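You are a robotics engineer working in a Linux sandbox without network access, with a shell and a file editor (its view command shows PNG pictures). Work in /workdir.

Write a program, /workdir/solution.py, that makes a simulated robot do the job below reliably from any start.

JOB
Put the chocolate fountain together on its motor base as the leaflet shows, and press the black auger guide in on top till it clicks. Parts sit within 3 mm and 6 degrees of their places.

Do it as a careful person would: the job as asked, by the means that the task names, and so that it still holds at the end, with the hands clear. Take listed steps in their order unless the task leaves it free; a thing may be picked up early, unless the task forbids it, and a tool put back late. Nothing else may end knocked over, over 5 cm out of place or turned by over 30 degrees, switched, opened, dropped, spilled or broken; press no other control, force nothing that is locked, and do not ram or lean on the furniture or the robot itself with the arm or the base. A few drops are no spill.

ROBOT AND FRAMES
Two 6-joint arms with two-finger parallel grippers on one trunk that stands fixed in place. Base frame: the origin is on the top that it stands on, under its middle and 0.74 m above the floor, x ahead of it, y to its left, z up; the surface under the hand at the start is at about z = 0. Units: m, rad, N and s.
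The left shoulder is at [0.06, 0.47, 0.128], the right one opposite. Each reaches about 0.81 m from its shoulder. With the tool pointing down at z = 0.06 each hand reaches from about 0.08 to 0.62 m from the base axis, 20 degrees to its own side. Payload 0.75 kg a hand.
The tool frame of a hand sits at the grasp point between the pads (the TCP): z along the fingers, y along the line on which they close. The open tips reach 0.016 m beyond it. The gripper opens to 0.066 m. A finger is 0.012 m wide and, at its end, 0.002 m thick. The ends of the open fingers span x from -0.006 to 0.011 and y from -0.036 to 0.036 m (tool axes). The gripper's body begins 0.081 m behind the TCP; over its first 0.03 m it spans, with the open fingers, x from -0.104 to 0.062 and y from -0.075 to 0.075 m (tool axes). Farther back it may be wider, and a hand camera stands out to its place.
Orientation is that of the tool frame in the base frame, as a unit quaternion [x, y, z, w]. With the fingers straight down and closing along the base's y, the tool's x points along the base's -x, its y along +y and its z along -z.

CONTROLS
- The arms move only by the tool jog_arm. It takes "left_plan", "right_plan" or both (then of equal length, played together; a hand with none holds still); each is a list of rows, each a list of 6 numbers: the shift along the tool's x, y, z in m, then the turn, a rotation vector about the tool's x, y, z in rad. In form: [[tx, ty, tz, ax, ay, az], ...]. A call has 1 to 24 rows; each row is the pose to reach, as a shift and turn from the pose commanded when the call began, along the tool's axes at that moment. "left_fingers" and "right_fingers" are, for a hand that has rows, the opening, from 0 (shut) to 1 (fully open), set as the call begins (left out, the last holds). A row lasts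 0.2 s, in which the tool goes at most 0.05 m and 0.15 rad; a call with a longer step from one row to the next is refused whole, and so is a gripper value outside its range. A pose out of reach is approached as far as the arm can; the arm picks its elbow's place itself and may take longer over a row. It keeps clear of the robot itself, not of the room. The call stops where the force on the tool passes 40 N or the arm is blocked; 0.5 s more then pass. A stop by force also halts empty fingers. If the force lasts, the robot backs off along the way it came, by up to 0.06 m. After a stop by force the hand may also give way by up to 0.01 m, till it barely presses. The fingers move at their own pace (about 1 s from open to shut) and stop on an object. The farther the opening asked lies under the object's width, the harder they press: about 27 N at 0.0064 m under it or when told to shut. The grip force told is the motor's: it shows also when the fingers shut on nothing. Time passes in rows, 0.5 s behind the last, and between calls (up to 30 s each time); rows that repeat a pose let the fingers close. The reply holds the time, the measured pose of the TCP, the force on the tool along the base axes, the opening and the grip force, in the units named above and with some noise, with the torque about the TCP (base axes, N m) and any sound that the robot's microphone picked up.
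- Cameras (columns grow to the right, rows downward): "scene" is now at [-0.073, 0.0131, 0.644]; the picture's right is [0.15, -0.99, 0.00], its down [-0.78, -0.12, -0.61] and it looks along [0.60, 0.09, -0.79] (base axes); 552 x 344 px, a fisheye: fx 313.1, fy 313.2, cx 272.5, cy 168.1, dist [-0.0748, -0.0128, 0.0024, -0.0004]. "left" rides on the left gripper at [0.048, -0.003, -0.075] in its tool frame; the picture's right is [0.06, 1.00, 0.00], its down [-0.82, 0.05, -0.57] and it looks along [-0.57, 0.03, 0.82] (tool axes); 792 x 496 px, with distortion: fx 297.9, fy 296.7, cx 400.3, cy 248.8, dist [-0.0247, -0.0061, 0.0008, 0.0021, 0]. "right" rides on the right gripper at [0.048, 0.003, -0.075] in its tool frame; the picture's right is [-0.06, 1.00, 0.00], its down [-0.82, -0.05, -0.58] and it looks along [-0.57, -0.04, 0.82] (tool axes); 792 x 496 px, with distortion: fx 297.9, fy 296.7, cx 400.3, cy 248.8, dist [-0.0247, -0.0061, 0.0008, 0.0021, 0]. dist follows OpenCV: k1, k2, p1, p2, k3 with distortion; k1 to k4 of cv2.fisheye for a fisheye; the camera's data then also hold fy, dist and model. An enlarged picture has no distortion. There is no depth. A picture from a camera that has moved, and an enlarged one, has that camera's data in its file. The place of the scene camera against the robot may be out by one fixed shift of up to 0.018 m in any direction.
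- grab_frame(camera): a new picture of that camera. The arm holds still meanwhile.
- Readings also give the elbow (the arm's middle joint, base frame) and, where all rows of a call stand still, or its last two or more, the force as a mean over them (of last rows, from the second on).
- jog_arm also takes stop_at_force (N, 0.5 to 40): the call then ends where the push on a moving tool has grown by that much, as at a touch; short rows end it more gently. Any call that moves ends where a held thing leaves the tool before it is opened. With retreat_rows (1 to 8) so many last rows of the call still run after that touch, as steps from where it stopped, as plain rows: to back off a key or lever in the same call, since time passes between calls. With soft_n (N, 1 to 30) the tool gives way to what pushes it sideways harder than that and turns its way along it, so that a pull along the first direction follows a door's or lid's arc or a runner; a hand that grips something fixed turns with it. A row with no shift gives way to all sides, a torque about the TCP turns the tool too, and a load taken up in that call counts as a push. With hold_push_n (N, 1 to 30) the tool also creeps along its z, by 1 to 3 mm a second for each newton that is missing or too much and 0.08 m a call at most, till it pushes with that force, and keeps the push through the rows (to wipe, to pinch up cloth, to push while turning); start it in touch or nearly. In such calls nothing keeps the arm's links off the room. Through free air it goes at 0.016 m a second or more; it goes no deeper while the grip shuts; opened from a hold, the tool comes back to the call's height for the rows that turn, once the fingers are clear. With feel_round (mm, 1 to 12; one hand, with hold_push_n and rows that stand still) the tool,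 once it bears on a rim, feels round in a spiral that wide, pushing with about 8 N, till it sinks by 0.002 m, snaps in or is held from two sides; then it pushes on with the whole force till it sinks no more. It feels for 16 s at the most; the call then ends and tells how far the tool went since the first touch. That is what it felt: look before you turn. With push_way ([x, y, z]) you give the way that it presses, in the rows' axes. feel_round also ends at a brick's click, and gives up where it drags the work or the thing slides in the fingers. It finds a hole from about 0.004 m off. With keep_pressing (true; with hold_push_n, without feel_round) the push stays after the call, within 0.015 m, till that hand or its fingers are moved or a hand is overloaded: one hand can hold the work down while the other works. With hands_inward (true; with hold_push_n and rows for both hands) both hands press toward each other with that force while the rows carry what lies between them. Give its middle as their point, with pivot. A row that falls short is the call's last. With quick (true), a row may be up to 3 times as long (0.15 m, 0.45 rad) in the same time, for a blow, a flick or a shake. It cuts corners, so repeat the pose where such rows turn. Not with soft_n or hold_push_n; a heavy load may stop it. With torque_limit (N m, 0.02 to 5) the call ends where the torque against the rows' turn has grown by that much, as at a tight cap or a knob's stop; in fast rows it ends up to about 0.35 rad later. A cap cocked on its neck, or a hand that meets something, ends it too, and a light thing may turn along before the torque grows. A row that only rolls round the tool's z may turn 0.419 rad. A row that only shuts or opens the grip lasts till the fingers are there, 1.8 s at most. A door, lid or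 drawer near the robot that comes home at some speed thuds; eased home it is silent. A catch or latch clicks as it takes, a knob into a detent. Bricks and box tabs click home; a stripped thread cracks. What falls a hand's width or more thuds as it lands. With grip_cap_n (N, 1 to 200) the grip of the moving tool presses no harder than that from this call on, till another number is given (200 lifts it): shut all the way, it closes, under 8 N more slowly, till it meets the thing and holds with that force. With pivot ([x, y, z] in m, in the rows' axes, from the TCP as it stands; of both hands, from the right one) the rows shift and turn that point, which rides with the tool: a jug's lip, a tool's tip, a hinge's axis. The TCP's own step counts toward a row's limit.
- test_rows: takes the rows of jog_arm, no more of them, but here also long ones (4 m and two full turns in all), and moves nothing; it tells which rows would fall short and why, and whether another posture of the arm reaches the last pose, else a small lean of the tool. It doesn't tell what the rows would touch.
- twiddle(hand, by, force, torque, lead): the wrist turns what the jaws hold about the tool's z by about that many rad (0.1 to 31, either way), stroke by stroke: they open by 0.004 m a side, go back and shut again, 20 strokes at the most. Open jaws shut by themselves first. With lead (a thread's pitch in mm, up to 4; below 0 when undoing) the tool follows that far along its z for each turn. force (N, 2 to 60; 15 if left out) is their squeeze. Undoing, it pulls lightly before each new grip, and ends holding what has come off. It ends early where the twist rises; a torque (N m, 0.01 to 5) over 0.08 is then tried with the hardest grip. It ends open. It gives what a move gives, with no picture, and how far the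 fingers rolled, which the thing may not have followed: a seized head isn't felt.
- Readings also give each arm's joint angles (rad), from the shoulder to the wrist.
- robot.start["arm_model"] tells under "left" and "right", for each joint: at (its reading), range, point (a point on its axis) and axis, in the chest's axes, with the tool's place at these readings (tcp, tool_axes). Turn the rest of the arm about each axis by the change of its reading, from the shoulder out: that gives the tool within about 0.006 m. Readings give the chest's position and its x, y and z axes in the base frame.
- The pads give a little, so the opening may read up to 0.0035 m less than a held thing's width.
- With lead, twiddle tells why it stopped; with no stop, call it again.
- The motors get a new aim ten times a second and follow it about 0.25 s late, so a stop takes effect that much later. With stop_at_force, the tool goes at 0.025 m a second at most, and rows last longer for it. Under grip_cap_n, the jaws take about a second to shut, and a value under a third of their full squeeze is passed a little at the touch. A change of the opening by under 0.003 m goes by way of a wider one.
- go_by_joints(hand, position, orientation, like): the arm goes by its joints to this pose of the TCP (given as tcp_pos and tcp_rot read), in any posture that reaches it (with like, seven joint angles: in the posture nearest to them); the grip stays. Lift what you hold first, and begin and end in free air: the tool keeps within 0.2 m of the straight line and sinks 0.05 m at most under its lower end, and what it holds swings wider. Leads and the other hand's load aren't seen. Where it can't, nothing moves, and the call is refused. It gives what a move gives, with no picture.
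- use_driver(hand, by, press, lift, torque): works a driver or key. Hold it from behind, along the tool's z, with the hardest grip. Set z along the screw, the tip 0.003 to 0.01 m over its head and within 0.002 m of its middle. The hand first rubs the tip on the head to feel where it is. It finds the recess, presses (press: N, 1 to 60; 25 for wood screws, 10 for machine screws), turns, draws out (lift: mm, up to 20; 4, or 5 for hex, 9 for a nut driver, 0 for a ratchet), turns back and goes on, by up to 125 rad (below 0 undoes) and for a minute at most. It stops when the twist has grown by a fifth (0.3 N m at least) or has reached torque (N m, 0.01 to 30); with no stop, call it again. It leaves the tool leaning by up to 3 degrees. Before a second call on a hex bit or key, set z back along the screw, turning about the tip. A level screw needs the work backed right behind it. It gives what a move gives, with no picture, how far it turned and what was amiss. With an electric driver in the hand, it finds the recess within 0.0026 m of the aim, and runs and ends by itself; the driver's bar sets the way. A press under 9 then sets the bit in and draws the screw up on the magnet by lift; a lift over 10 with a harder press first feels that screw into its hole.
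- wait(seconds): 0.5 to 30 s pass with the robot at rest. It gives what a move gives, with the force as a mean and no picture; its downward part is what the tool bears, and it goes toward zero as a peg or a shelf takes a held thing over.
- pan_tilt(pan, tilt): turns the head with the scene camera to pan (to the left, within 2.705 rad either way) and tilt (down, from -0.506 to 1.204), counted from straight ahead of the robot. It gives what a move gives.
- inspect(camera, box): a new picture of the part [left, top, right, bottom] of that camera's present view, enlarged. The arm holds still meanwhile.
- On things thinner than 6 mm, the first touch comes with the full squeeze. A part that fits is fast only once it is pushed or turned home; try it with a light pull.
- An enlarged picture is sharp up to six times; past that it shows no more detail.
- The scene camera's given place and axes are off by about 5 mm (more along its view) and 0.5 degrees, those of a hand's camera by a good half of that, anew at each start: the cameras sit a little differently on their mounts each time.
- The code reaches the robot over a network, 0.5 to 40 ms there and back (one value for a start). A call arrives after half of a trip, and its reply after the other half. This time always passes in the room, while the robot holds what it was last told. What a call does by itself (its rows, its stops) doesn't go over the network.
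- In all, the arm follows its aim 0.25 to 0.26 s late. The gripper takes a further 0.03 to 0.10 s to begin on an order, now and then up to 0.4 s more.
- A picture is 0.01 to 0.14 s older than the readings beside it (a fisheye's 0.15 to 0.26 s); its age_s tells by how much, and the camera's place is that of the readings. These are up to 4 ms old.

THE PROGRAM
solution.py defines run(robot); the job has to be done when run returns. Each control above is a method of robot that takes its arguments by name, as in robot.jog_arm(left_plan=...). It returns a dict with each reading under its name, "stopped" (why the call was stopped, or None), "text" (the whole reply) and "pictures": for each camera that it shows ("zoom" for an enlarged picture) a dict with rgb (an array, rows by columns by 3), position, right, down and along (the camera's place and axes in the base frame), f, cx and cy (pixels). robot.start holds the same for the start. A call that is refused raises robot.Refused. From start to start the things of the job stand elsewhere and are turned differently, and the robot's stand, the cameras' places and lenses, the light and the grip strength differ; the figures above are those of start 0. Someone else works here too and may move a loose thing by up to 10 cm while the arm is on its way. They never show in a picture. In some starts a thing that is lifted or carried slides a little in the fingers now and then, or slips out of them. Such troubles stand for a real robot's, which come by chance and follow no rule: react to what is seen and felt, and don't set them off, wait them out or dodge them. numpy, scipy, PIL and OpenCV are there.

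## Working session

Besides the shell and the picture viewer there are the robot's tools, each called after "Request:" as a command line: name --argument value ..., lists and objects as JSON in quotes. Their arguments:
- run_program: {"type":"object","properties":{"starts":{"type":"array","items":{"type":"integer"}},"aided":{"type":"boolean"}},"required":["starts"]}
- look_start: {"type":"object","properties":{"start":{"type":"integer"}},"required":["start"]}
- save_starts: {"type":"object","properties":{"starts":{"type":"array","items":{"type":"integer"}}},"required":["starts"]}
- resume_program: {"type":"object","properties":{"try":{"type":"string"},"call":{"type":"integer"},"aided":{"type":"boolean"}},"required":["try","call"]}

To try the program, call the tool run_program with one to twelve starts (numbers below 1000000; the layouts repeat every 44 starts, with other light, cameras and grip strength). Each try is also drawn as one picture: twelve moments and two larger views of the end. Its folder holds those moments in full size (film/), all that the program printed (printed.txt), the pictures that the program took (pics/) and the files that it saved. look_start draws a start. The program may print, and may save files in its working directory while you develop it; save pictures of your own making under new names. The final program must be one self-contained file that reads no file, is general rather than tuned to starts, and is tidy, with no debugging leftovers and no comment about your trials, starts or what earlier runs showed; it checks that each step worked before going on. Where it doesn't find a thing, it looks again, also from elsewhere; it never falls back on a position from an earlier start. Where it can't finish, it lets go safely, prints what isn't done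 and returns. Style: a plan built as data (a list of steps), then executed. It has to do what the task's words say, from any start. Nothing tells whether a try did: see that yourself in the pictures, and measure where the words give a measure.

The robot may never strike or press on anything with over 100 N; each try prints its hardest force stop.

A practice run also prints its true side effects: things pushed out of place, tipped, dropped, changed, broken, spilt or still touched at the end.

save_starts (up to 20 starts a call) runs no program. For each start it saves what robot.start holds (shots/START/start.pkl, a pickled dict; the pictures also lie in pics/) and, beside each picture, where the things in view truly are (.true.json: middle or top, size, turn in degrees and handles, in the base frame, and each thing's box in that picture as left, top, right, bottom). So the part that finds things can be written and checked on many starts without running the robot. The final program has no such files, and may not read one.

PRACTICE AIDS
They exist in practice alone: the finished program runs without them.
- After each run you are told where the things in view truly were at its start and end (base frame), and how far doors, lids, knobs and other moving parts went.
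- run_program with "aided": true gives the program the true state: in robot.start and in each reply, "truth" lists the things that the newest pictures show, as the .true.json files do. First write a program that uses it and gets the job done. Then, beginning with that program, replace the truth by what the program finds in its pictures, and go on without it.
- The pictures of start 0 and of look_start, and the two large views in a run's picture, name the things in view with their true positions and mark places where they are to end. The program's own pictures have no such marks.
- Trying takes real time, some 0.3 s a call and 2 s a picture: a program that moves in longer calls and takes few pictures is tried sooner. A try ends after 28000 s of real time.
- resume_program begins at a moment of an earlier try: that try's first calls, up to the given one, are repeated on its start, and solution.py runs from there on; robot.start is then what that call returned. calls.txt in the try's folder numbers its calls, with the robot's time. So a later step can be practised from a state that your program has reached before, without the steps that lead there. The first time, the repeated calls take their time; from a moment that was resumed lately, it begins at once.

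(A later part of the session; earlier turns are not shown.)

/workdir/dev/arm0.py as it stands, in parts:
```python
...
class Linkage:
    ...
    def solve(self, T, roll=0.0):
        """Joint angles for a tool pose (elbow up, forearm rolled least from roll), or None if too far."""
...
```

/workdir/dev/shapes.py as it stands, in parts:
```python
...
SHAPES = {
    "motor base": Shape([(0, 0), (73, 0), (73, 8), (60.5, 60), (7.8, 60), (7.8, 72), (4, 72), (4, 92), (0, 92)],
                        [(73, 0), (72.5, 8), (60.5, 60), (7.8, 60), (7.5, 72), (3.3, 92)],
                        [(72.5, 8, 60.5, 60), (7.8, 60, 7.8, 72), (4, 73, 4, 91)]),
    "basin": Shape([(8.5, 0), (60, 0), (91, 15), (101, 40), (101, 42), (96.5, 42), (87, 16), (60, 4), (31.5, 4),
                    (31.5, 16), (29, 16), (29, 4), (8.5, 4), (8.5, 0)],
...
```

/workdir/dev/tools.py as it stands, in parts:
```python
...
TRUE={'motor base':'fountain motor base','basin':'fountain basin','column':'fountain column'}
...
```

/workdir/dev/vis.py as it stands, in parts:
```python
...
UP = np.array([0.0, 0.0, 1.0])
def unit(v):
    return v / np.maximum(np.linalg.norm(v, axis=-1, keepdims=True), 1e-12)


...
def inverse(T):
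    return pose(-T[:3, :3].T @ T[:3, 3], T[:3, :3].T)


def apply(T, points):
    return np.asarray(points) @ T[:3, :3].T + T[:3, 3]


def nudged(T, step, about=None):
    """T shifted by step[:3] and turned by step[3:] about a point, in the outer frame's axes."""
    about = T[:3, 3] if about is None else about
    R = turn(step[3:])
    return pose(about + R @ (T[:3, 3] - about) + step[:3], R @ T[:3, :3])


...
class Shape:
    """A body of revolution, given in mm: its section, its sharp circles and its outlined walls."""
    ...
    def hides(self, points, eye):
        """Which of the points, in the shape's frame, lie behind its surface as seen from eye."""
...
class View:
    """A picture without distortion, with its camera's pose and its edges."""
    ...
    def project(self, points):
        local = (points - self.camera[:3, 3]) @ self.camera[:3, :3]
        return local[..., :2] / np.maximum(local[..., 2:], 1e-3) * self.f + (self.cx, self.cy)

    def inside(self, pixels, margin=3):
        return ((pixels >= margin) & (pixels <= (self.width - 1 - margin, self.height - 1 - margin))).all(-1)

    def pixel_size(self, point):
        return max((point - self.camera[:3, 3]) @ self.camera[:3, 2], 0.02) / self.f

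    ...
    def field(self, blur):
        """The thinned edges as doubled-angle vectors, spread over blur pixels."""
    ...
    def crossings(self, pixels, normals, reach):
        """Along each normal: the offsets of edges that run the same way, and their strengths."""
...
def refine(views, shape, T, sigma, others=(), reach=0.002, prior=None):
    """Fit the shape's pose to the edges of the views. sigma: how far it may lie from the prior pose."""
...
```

View /workdir/v/a.png

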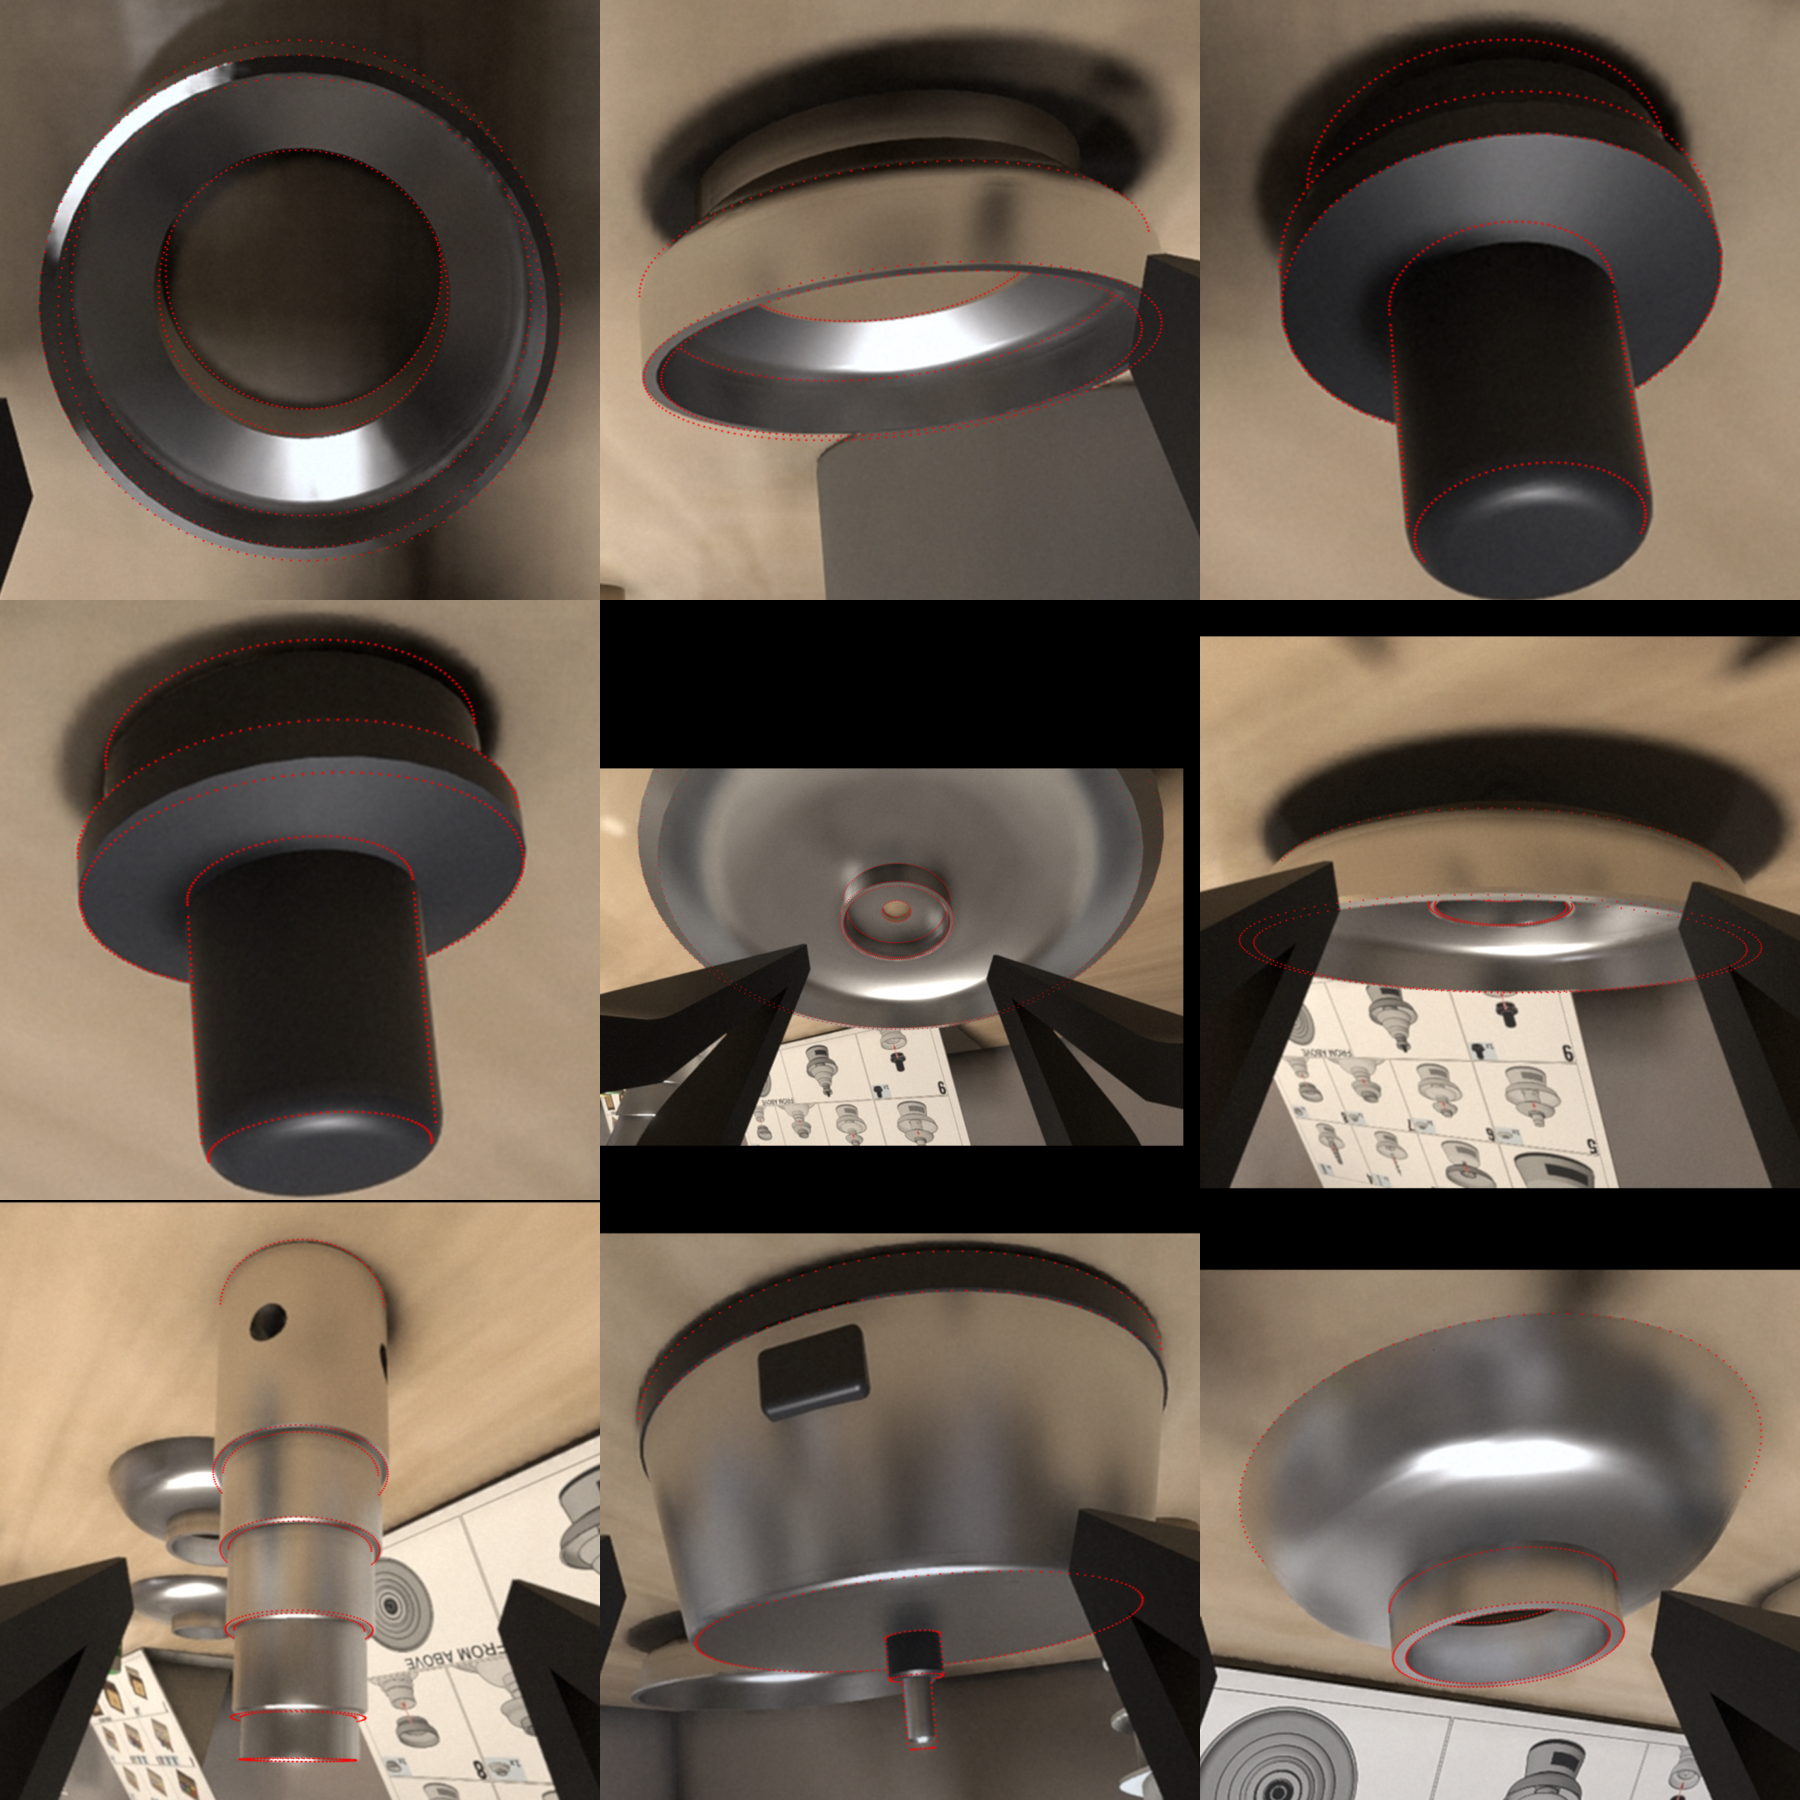

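```bash
cd /workdir && cat > dev/bundle.py <<'E'
def load_views(n):
    V=[]
    S=[pickle.load(open(f,'rb')) for f in sorted(glob.glob('/workdir/runs/006_start*/survey.pkl'))]
    PO=pickle.load(open('/workdir/dev/poses.pkl','rb'))
    for k,D in enumerate(S): V.append([View(D['parts'][TRUE.get(n,n)]),PO[n,k]])
    LOG=pickle.load(open('/workdir/runs/008_start3/log.pkl','rb')); FITS=pickle.load(open('/workdir/dev/fits8.pkl','rb'))
    for i,e in enumerate(LOG):
        if e['tag'][0]==n and e['tag'][1]=='zoom': V.append([View(e['pic']),FITS[i]])
    return V
def bundle(sh,V,fix,iters=(1.2,1.0,.8,.6,.5,.4,.3,.3,.25,.25),others=None):
    C=sh.circles.copy(); C0=C.copy(); m=len(C); nv=len(V); a=np.linspace(0,2*np.pi,150,endpoint=False)
    er=np.c_[np.cos(a),np.sin(a),0*a]; et=np.c_[-np.sin(a),np.cos(a),0*a]
    for sc in iters:
      for rep in range(2):
        H=np.zeros((2*m+5*nv,)*2); g=np.zeros(len(H)); stat=np.zeros((m,2))
        for k,(v,T) in enumerate(V):
            eye=apply(inverse(T),v.camera[:3,3]); px=v.pixel_size(apply(T,UP*sh.height/2)); s=max(sc*1e-3/px,0.8)
            for j in range(m):
                keep=~sh.hides(er*C0[j,0]+UP*C0[j,1],eye); P=apply(T,er*C[j,0]+UP*C[j,1]); keep&=v.inside(v.project(P))
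                if others: 
                    for o,W in others[k]: keep&=~o.hides(apply(inverse(W),P),apply(inverse(W),v.camera[:3,3]))
                if keep.sum()<3: continue
                P=P[keep]; U=v.project(P); t=unit(v.project(P+1e-4*et[keep]@T[:3,:3].T)-U); N=np.c_[-t[:,1],t[:,0]]
                arms=P-T[:3,3]; ways=[er[keep]@T[:3,:3].T,T[:3,2]]+list(np.eye(3))+[np.cross(e,arms) for e in np.eye(3)[:2]]
                J=np.array([((v.project(P+1e-5*w)-U)*N).sum(1) for w in ways]).T*1e5
                off,st=v.crossings(U,N,3*s); b=st*np.exp(-.5*(off/s)**2); tot=b.sum(1)+1e-9; r=(b*off).sum(1)/tot; w=tot/(tot+.3)/s**2*min(1,C[j,0]/0.015)
                idx=np.r_[2*j,2*j+1,2*m+5*k+np.arange(5)]; H[np.ix_(idx,idx)]+=J.T@(J*w[:,None]); g[idx]+=J.T@(w*r); stat[j]+=[b.max(1).sum(),len(b)]
        pr=np.r_[np.full(2*m,1/0.0006**2),np.tile([1/.01**2]*3+[1/.05**2]*2,nv)]
        for j,c,val in fix: pr[2*j+c]=1e14; g[2*j+c]+=1e14*(val*1e-3-C[j,c])
        d=np.linalg.solve(H+np.diag(pr),g); C+=d[:2*m].reshape(m,2)
        for k in range(nv): V[k][1]=nudged(V[k][1],np.r_[d[2*m+5*k:][:5],0])
    print(' '.join('(%.2f,%.2f)[%.2f,%d]'%(c[0]*1e3,c[1]*1e3,s[0]/max(s[1],1),s[1]) for c,s in zip(C,stat)))
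    return C
def rzmap(sh,V,res=0.0001):
    rs=np.arange(0.002,sh.radius+.002,res); zs=np.arange(-.002,sh.height+.002,res); a=np.linspace(0,2*np.pi,48,endpoint=False)
    R,Z=np.meshgrid(rs,zs); acc=np.zeros(R.shape)
    for v,T in V:
        F=v.field(1.0)
        for t in a:
            er=T[:3,:3]@[np.cos(t),np.sin(t),0]; et=T[:3,:3]@[-np.sin(t),np.cos(t),0]
            P=T[:3,3]+R[...,None]*er+Z[...,None]*T[:3,2]; U=v.project(P); d=unit(v.project(P+1e-4*et)-U); U=U.astype(np.float32)
            f=cv2.remap(F,U[...,0],U[...,1],cv2.INTER_LINEAR); acc+=np.maximum(0,f[...,0]*(d[...,1]**2-d[...,0]**2)-2*f[...,1]*d[...,0]*d[...,1])**2
    im=cv2.cvtColor(np.uint8(np.clip(acc/acc.max()*255,0,255)),cv2.COLOR_GRAY2BGR)[::-1].copy()
    return im,rs,zs
E
cat > /tmp/t.py <<'E'
for f in 'head vis shapes arm0 tools bundle'.split(): exec(open(f'/workdir/dev/{f}.py').read())
SHAPES['crown']=Shape([(17.6, 0), (22, 0), (22, 6), (29, 12), (29, 21), (27, 21), (27, 13), (17.6, 8), (17.6, 0)],[(29, 21), (27, 21), (29, 12), (25.5, 12.5), (17.6, 8.5), (17.6, 0),(22,0),(22,6)])
SHAPES['auger guide']=Shape([(0, 0), (14.5, 0), (14.5, 8), (17, 8), (17, 11), (9, 13), (9, 33), (7.5, 34), (0, 34)],[(17, 11),(14.5, 0), (17, 8),  (9, 13), (8.3, 33)], [(8.7, 13, 8.7, 32)])
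SHAPES['column']=Shape([(15, 0), (28, 0), (28, 60), (25, 60), (25, 85), (22.5, 85), (22.5, 110), (20, 110),(20, 136), (17, 136), (17, 148), (15, 148), (15, 0)],
                    [(17, 148), (15, 148),(28, 0), (27.5, 60), (25, 60), (25, 85), (22.5, 85), (22.5, 110), (20, 110),(20, 136), (17, 136)])
FIX={'motor base':[(0,0,73),(2,1,60)],'basin':[(0,0,101),(0,1,42)],'column':[(0,1,148),(2,1,0)],'large tier':[(4,0,72),(0,1,33)],'medium tier':[(4,0,58),(0,1,33)],'small tier':[(4,0,45),(0,1,33)],'crown':[(0,0,29),(0,1,21)],'auger guide':[(0,0,17),(0,1,11)]}
ALL={}
for n,sh in SHAPES.items():
    V=load_views(n)
    for x in V: x[1]=refine([x[0]],sh,x[1],[.02,.02,.02,.05,.05,1],reach=0.002).pose
    print(n); bundle(sh,V,FIX[n]); ALL[n]=[x[1] for x in V]
    S=[pickle.load(open(f,'rb'))['truth'][TRUE.get(n,n)]['centre'] for f in sorted(glob.glob('/workdir/runs/006_start*/survey.pkl'))]
    print('   z',np.round([x[1][2,3]*1e3 for x in V],1))
pickle.dump(ALL,open('/workdir/dev/allposes.pkl','wb'))
E
time python3 /tmp/t.py
```

```text
motor base
(73.00,-0.83)[0.78,552] (72.97,9.81)[0.63,339] (59.69,60.00)[0.71,1604] (7.65,60.40)[0.79,825] (6.62,72.68)[0.64,1344] (3.81,89.60)[0.33,1650]
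   z [ -4.  -10.8   0.1 -18.3  -1.    4.5  -2.   -7.8   7.7   3.2   1.8]
basin
(101.00,42.00)[0.71,1575] (96.52,42.09)[0.72,1580] (92.03,17.55)[0.89,386] (29.76,15.86)[0.47,1589] (29.75,15.85)[0.47,1591] (31.29,5.10)[0.65,686] (28.13,4.85)[0.53,749] (8.36,4.88)[0.64,1500] (8.21,0.20)[0.64,677]
   z [ -2.2 -13.2  -0.9 -18.8  -2.1   5.9  -1.   -9.2   8.2   7.    5.8]
column
(16.96,148.00)[0.74,1722] (14.93,148.25)[0.86,1650] (29.18,0.00)[0.58,694] (27.37,57.86)[0.74,984] (25.20,57.47)[0.75,757] (24.77,84.14)[0.73,1042] (22.93,85.10)[0.69,790] (22.14,110.27)[0.71,1078] (20.23,110.78)[0.74,764] (19.57,134.01)[0.64,1202] (17.62,134.92)[0.71,776]
   z [-11.8 -14.8   0.8 -16.6  -4.6  -1.4  -7.6 -12.5   7.    6.6   5.7   4.1]
large tier
(25.56,33.00)[0.69,1650] (26.95,30.82)[0.38,1650] (25.92,15.70)[0.93,764] (28.78,20.26)[0.82,745] (72.00,0.35)[0.64,1496]
   z [-13.2 -16.6  -3.9 -26.3  -4.1   0.4  -7.2 -13.3   2.5   1.6   0.7]
medium tier
(23.14,33.00)[0.72,1650] (26.19,32.90)[0.75,1650] (23.08,16.75)[0.98,679] (26.15,19.97)[0.84,771] (58.00,-0.05)[0.74,1280]
   z [-11.2 -17.8  -4.5 -27.3  -5.5  -0.7  -7.2 -14.    1.4   0.2  -1.1]
small tier
(20.53,33.00)[0.90,1500] (23.65,32.94)[0.85,1500] (20.56,16.71)[0.95,675] (23.55,20.01)[0.91,695] (45.00,-0.05)[0.85,1129]
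   z [-15.3 -15.8  -5.1 -27.   -4.6  -1.9  -8.4 -13.6   3.1   1.1]
crown
(29.00,21.00)[0.84,1650] (27.40,21.02)[0.84,1650] (28.62,11.63)[0.75,718] (26.58,14.22)[0.48,1116] (17.96,8.94)[0.80,1506] (17.64,0.65)[0.49,758] (21.86,-0.03)[0.71,137] (24.24,8.27)[0.75,41]
   z [-12.6 -15.5  -5.  -27.2  -5.3 -15.8  -8.6 -12.8   4.3   2.4   1.3]
auger guide
(17.00,11.00)[0.84,1378] (13.69,-0.34)[0.39,482] (16.79,7.77)[0.57,784] (8.84,13.11)[0.85,817] (6.74,32.70)[0.70,1448]
   z [ -4.4  -8.8   1.  -10.4  -0.7   4.7  -1.3  -7.9   5.4   1.6   0.5]
real	0m10.086s
user	0m9.652s
sys	0m0.611s
```

```bash
cd /workdir; ls; ls dev runs; wc -l dev/*.py
```

```text
__pycache__
dev
mont.py
pics
rng.py
runs
shots
solution.py
start0
v
dev:
allposes.pkl
arm0.py
bundle.py
e1.py
e2.py
e3.py
exp_lib.py
fits8.pkl
head.py
meas0.py
meas1.py
poses.pkl
shapes.py
tools.py
vis.py

runs:
003_start7
004_start7
005_start7
006_start0
006_start1
006_start10
006_start17
006_start2
006_start21
006_start5
006_start8
007_start16
008_start3
   81 dev/arm0.py
   44 dev/bundle.py
   13 dev/e1.py
   26 dev/e2.py
   83 dev/e3.py
   35 dev/exp_lib.py
    6 dev/head.py
   35 dev/meas0.py
   18 dev/meas1.py
   26 dev/shapes.py
   19 dev/tools.py
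  230 dev/vis.py
  616 total
```

```bash
cd /workdir; cat dev/head.py dev/vis.py dev/shapes.py
```

```text
from collections import namedtuple

import cv2
import numpy as np
from scipy.spatial.transform import Rotation

# ---------------------------------------------------------------- geometry

UP = np.array([0.0, 0.0, 1.0])


def unit(v):
    return v / np.maximum(np.linalg.norm(v, axis=-1, keepdims=True), 1e-12)


def turn(rotvec):
    return Rotation.from_rotvec(rotvec).as_matrix()


def turn_between(a, b):
    """Rotation vector of the shortest turn from direction a to direction b."""
    cross = np.cross(a, b)
    return unit(cross) * np.arctan2(np.linalg.norm(cross), a @ b)


def pose(position, rotation=None):
    out = np.eye(4)
    out[:3, 3] = position
    if rotation is not None:
        out[:3, :3] = rotation
    return out


def inverse(T):
    return pose(-T[:3, :3].T @ T[:3, 3], T[:3, :3].T)


def apply(T, points):
    return np.asarray(points) @ T[:3, :3].T + T[:3, 3]


def nudged(T, step, about=None):
    """T shifted by step[:3] and turned by step[3:] about a point, in the outer frame's axes."""
    about = T[:3, 3] if about is None else about
    R = turn(step[3:])
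    return pose(about + R @ (T[:3, 3] - about) + step[:3], R @ T[:3, :3])


# ---------------------------------------------------------------- shapes


class Shape:
    """A body of revolution, given in mm: its section, its sharp circles and its outlined walls."""

    def __init__(self, section, circles, walls=(), helix=None):
        self.section = np.array(section, float) / 1000
        self.circles = np.array(circles, float).reshape(-1, 2) / 1000
        self.walls = np.array(walls, float).reshape(-1, 4) / 1000
        self.helix = helix
        self.radius, self.height = self.section.max(axis=0)

    def edges(self, eye, spacing):
        """Points and tangents of the lines that may show from eye, in the shape's frame."""
        points, tangents = [], []
        for r, z in self.circles:
            a = np.linspace(0, 2 * np.pi, int(np.clip(2 * np.pi * r / spacing, 16, 160)), endpoint=False)
            points.append(np.c_[r * np.cos(a), r * np.sin(a), np.full_like(a, z)])
            tangents.append(np.c_[-np.sin(a), np.cos(a), 0 * a])
        bearing, away = np.arctan2(eye[1], eye[0]), max(np.hypot(eye[0], eye[1]), 1e-6)
        for r0, z0, r1, z1 in self.walls:
            cosine = (r0 + (r1 - r0) * (eye[2] - z0) / (z1 - z0)) / away
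            if abs(cosine) < 1:
                count = int(np.clip(abs(z1 - z0) / spacing, 2, 40))
                t = (np.arange(count)[:, None] + 0.5) / count
                for a in bearing + np.arccos(cosine) * np.array([-1, 1]):
                    low, high = (np.array([r * np.cos(a), r * np.sin(a), z]) for r, z in ((r0, z0), (r1, z1)))
                    points.append(low + t * (high - low))
                    tangents.append(np.tile(unit(high - low), (count, 1)))
        return np.vstack(points), np.vstack(tangents)

    def hides(self, points, eye):
        """Which of the points, in the shape's frame, lie behind its surface as seen from eye."""
        ray = unit(eye - points)
        x, y, z = (points + 0.0012 * ray).T[:, :, None]
        dx, dy, dz = ray.T[:, :, None]
        (r0, z0), (r1, z1) = self.section[:-1].T, self.section[1:].T
        z1 = np.where(abs(z1 - z0) < 1e-6, z0 + 1e-6, z1)
        slope = (r1 - r0) / (z1 - z0)
        r, dr = r0 + slope * (z - z0), slope * dz
        a, b, c = dx * dx + dy * dy - dr * dr, x * dx + y * dy - r * dr, x * x + y * y - r * r
        disc = b * b - a * c
        hidden = np.zeros(len(points), bool)
        for sign in (-1, 1):
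            t = (-b + sign * np.sqrt(np.maximum(disc, 0))) / np.where(abs(a) < 1e-12, 1e-12, a)
            share = (z + t * dz - z0) / (z1 - z0)
            hidden |= ((disc > 0) & (t > 0) & (share >= 0) & (share <= 1)).any(axis=1)
        return hidden


# ---------------------------------------------------------------- pictures


class View:
    """A picture without distortion, with its camera's pose and its edges."""

    def __init__(self, picture):
        rgb = picture["rgb"]
        self.f, self.cx, self.cy = picture["f"], picture["cx"], picture["cy"]
        if picture.get("model") == "radial":
            given = np.array([[self.f, 0, self.cx], [0, picture["fy"], self.cy], [0, 0, 1]])
            plain = np.array([[self.f, 0, self.cx], [0, self.f, self.cy], [0, 0, 1]])
            rgb = cv2.undistort(rgb, given, np.array(picture["dist"], float), None, plain)
        axes = Rotation.from_matrix(np.array([picture[k] for k in ("right", "down", "along")]).T)
        self.camera = pose(picture["position"], axes.as_matrix())
        self.rgb = rgb
        self.height, self.width = rgb.shape[:2]
        tone = cv2.GaussianBlur(np.log(rgb.astype(np.float32) + 30), (0, 0), 0.8)
        gx, gy = (cv2.Sobel(tone, cv2.CV_32F, *order, scale=0.125) for order in ((1, 0), (0, 1)))
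        self.tensor = np.dstack([(gx * gx).mean(2), (gy * gy).mean(2), (gx * gy).mean(2)])
        self.noise = max(2.5 * float(np.sqrt(np.median(self.tensor[::3, ::3, :2].sum(2)))), 0.006)
        self.fields = {}

    def project(self, points):
        local = (points - self.camera[:3, 3]) @ self.camera[:3, :3]
        return local[..., :2] / np.maximum(local[..., 2:], 1e-3) * self.f + (self.cx, self.cy)

    def inside(self, pixels, margin=3):
        return ((pixels >= margin) & (pixels <= (self.width - 1 - margin, self.height - 1 - margin))).all(-1)

    def pixel_size(self, point):
        return max((point - self.camera[:3, 3]) @ self.camera[:3, 2], 0.02) / self.f

    def strength(self, gradient):
        return gradient ** 2 / (gradient ** 2 + self.noise ** 2)

    def field(self, blur):
        """The thinned edges as doubled-angle vectors, spread over blur pixels."""
        blur = round(float(blur) * 2) / 2
        if 0 not in self.fields:
            xx, yy, xy = np.moveaxis(self.tensor, 2, 0)
            size = np.sqrt(np.hypot(xx - yy, 2 * xy))
            angle = np.arctan2(2 * xy, xx - yy)
            u, v = np.meshgrid(np.arange(self.width, dtype=np.float32), np.arange(self.height, dtype=np.float32))
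            du, dv = np.cos(angle / 2), np.sin(angle / 2)
            ridge = ((size >= cv2.remap(size, u + du, v + dv, cv2.INTER_LINEAR))
                     & (size > cv2.remap(size, u - du, v - dv, cv2.INTER_LINEAR)))
            self.fields[0] = np.dstack([np.cos(angle), np.sin(angle)]) * (ridge * self.strength(size))[..., None]
        if blur not in self.fields:
            spread = cv2.GaussianBlur(self.fields[0], (0, 0), blur) * np.float32(2.5 * blur)
            self.fields[blur] = spread / np.maximum(1, np.linalg.norm(spread, axis=2, keepdims=True))
        return self.fields[blur]

    def crossings(self, pixels, normals, reach):
        """Along each normal: the offsets of edges that run the same way, and their strengths."""
        steps = np.arange(-np.ceil(reach) - 1, np.ceil(reach) + 1.1, 0.5)
        at = (pixels[:, None] + steps[:, None] * normals[:, None]).astype(np.float32)
        xx, yy, xy = np.moveaxis(cv2.remap(self.tensor, at[..., 0], at[..., 1], cv2.INTER_CUBIC), 2, 0)
        nx, ny = normals.T[:, :, None]
        square = np.maximum(xx * nx * nx + yy * ny * ny + 2 * xy * nx * ny, 0)
        size, agree = np.sqrt(square), np.clip(square / np.maximum(xx + yy, 1e-12), 0, 1)
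        before, here, after = size[:, :-2], size[:, 1:-1], size[:, 2:]
        shift = 0.25 * (after - before) / np.maximum(2 * here - before - after, 1e-9)
        peak = (here > before) & (here >= after)
        return steps[1:-1] + shift * peak, peak * self.strength(here) * agree[:, 1:-1] ** 6


def outline(view, shape, T, others=(), spacing=5):
    """World points and picture normals of the shape's edges that show in the view."""
    eye = view.camera[:3, 3]
    own_eye = apply(inverse(T), eye)
    points, tangents = shape.edges(own_eye, spacing * view.pixel_size(apply(T, UP * shape.height / 2)))
    keep = ~shape.hides(points, own_eye)
    points, tangents = apply(T, points[keep]), tangents[keep] @ T[:3, :3].T
    keep = view.inside(view.project(points))
    for other, where in others:
        back = inverse(where)
        keep &= ~other.hides(apply(back, points), apply(back, eye))
    points, tangents = points[keep], tangents[keep]
    along = unit(view.project(points + 1e-4 * tangents) - view.project(points))
    return points, np.c_[-along[:, 1], along[:, 0]]


def match(view, points, normals, shifts, blur):
    """Mean agreement of the picture's edges with an outline, for each shift of it."""
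    field = view.field(max(1.0, blur))
    doubled = np.c_[normals[:, 0] ** 2 - normals[:, 1] ** 2, 2 * normals[:, 0] * normals[:, 1]].astype(np.float32)
    own = ((points - view.camera[:3, 3]) @ view.camera[:3, :3]).astype(np.float32)
    moves = (shifts @ view.camera[:3, :3]).astype(np.float32)
    scores = []
    for block in np.array_split(moves, len(moves) // 4000 + 1):
        x, y, z = (block[:, k, None] + own[:, k] for k in range(3))
        z = np.float32(view.f) / np.maximum(z, np.float32(0.01))
        found = cv2.remap(field, x * z + np.float32(view.cx), y * z + np.float32(view.cy), cv2.INTER_LINEAR)
        scores.append(found.reshape(len(block), -1) @ doubled.ravel())
    return np.concatenate(scores) / len(points)


Fit = namedtuple("Fit", "pose score spread count")


def refine(views, shape, T, sigma, others=(), reach=0.002, prior=None):
    """Fit the shape's pose to the edges of the views. sigma: how far it may lie from the prior pose."""
    prior = T if prior is None else prior
    stiffness = np.diag(1 / np.asarray(sigma, float) ** 2)
    normal, score, count = stiffness, 0.0, 0
    for width in (1.0, 0.45, 0.2):
        sets = []
        for view in views:
            points, normals = outline(view, shape, T, others)
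            if len(points) < 6:
                continue
            pixels = view.project(points)
            arms = points - T[:3, 3]
            ways = [np.broadcast_to(e, arms.shape) for e in np.eye(3)] + [np.cross(e, arms) for e in np.eye(3)]
            slopes = np.array([((view.project(points + 1e-5 * w) - pixels) * normals).sum(1) for w in ways]).T * 1e5
            span = max(width * reach / view.pixel_size(points.mean(0)), 2.0)
            sets.append((slopes, span, *view.crossings(pixels, normals, 1.3 * span)))
        if not sets:
            return Fit(T, 0.0, np.linalg.inv(stiffness), 0)
        off = np.r_[prior[:3, 3] - T[:3, 3], Rotation.from_matrix(prior[:3, :3] @ T[:3, :3].T).as_rotvec()]
        step = np.zeros(6)
        for tight in (0.55, 0.55, 0.45, 0.45, 0.35, 0.35):
            normal, pull, score, count = stiffness.copy(), stiffness @ off, 0.0, 0
            for slopes, span, offsets, strengths in sets:
                scale = max(tight * span, 0.8)
                miss = offsets - (slopes @ step)[:, None]
                belief = strengths * np.exp(-0.5 * (miss / scale) ** 2)
                total = belief.sum(1) + 1e-9
                weight = total / (total + 0.3) / (3 * scale) ** 2
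                normal += slopes.T @ (slopes * weight[:, None])
                pull += slopes.T @ (weight * (belief * offsets).sum(1) / total)
                score += (strengths * np.exp(-0.5 * (miss / 1.2) ** 2)).max(1).sum()
                count += len(slopes)
            step = np.linalg.solve(normal, pull)
        T = nudged(T, step)
    return Fit(T, score / count, np.linalg.inv(normal), count)
def tier_shape(rim, bore):
    collar = bore + 3
    dome = [(collar + (rim - collar) * s, z) for s, z in ((0, 21.5), (0.35, 20), (0.62, 15), (0.85, 7), (1, 0.5))]
    return Shape([(rim, 0)] + dome[::-1] + [(collar, 33), (bore, 33), (bore, 16), (rim - 2, 0), (rim, 0)],
                 [(bore, 33), (collar, 33), (bore, 16), (collar, 21.5), (rim, 0.5)])


SHAPES = {
    "motor base": Shape([(0, 0), (73, 0), (73, 8), (60.5, 60), (7.8, 60), (7.8, 72), (4, 72), (4, 92), (0, 92)],
                        [(73, 0), (72.5, 8), (60.5, 60), (7.8, 60), (7.5, 72), (3.3, 92)],
                        [(72.5, 8, 60.5, 60), (7.8, 60, 7.8, 72), (4, 73, 4, 91)]),
    "basin": Shape([(8.5, 0), (60, 0), (91, 15), (101, 40), (101, 42), (96.5, 42), (87, 16), (60, 4), (31.5, 4),
                    (31.5, 16), (29, 16), (29, 4), (8.5, 4), (8.5, 0)],
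                   [(101, 42), (96.5, 42), (91, 15), (31.5, 16), (29, 16), (31.5, 4), (29, 4), (8.5, 4), (8.5, 0)]),
    "column": Shape([(14.7, 0), (27.5, 0), (27.5, 60), (24.5, 60), (24.5, 85), (22, 85), (22, 110), (19.5, 110),
                     (19.5, 136), (16.7, 136), (16.7, 148), (14.7, 148), (14.7, 0)],
                    [(27.5, 0), (27.5, 60), (24.5, 60), (24.5, 85), (22, 85), (22, 110), (19.5, 110),
                     (19.5, 136), (16.7, 136), (16.7, 148), (14.7, 148)]),
    "large tier": tier_shape(72, 25.5),
    "medium tier": tier_shape(58, 23),
    "small tier": tier_shape(45, 20.5),
    "crown": Shape([(17.6, 0), (21, 0), (21, 5), (29, 11), (29, 21), (27, 21), (27, 13), (17.6, 8), (17.6, 0)],
                   [(29, 21), (27, 21), (29, 11), (27, 13), (17.6, 8), (17.6, 0)]),
    "auger guide": Shape([(0, 0), (14.5, 0), (14.5, 8), (17, 8), (17, 12), (8.7, 12), (8.7, 33), (7.5, 34), (0, 34)],
                         [(14.5, 0), (17, 8), (17, 12), (8.7, 12), (8.3, 33)], [(8.7, 13, 8.7, 32)]),
}
```

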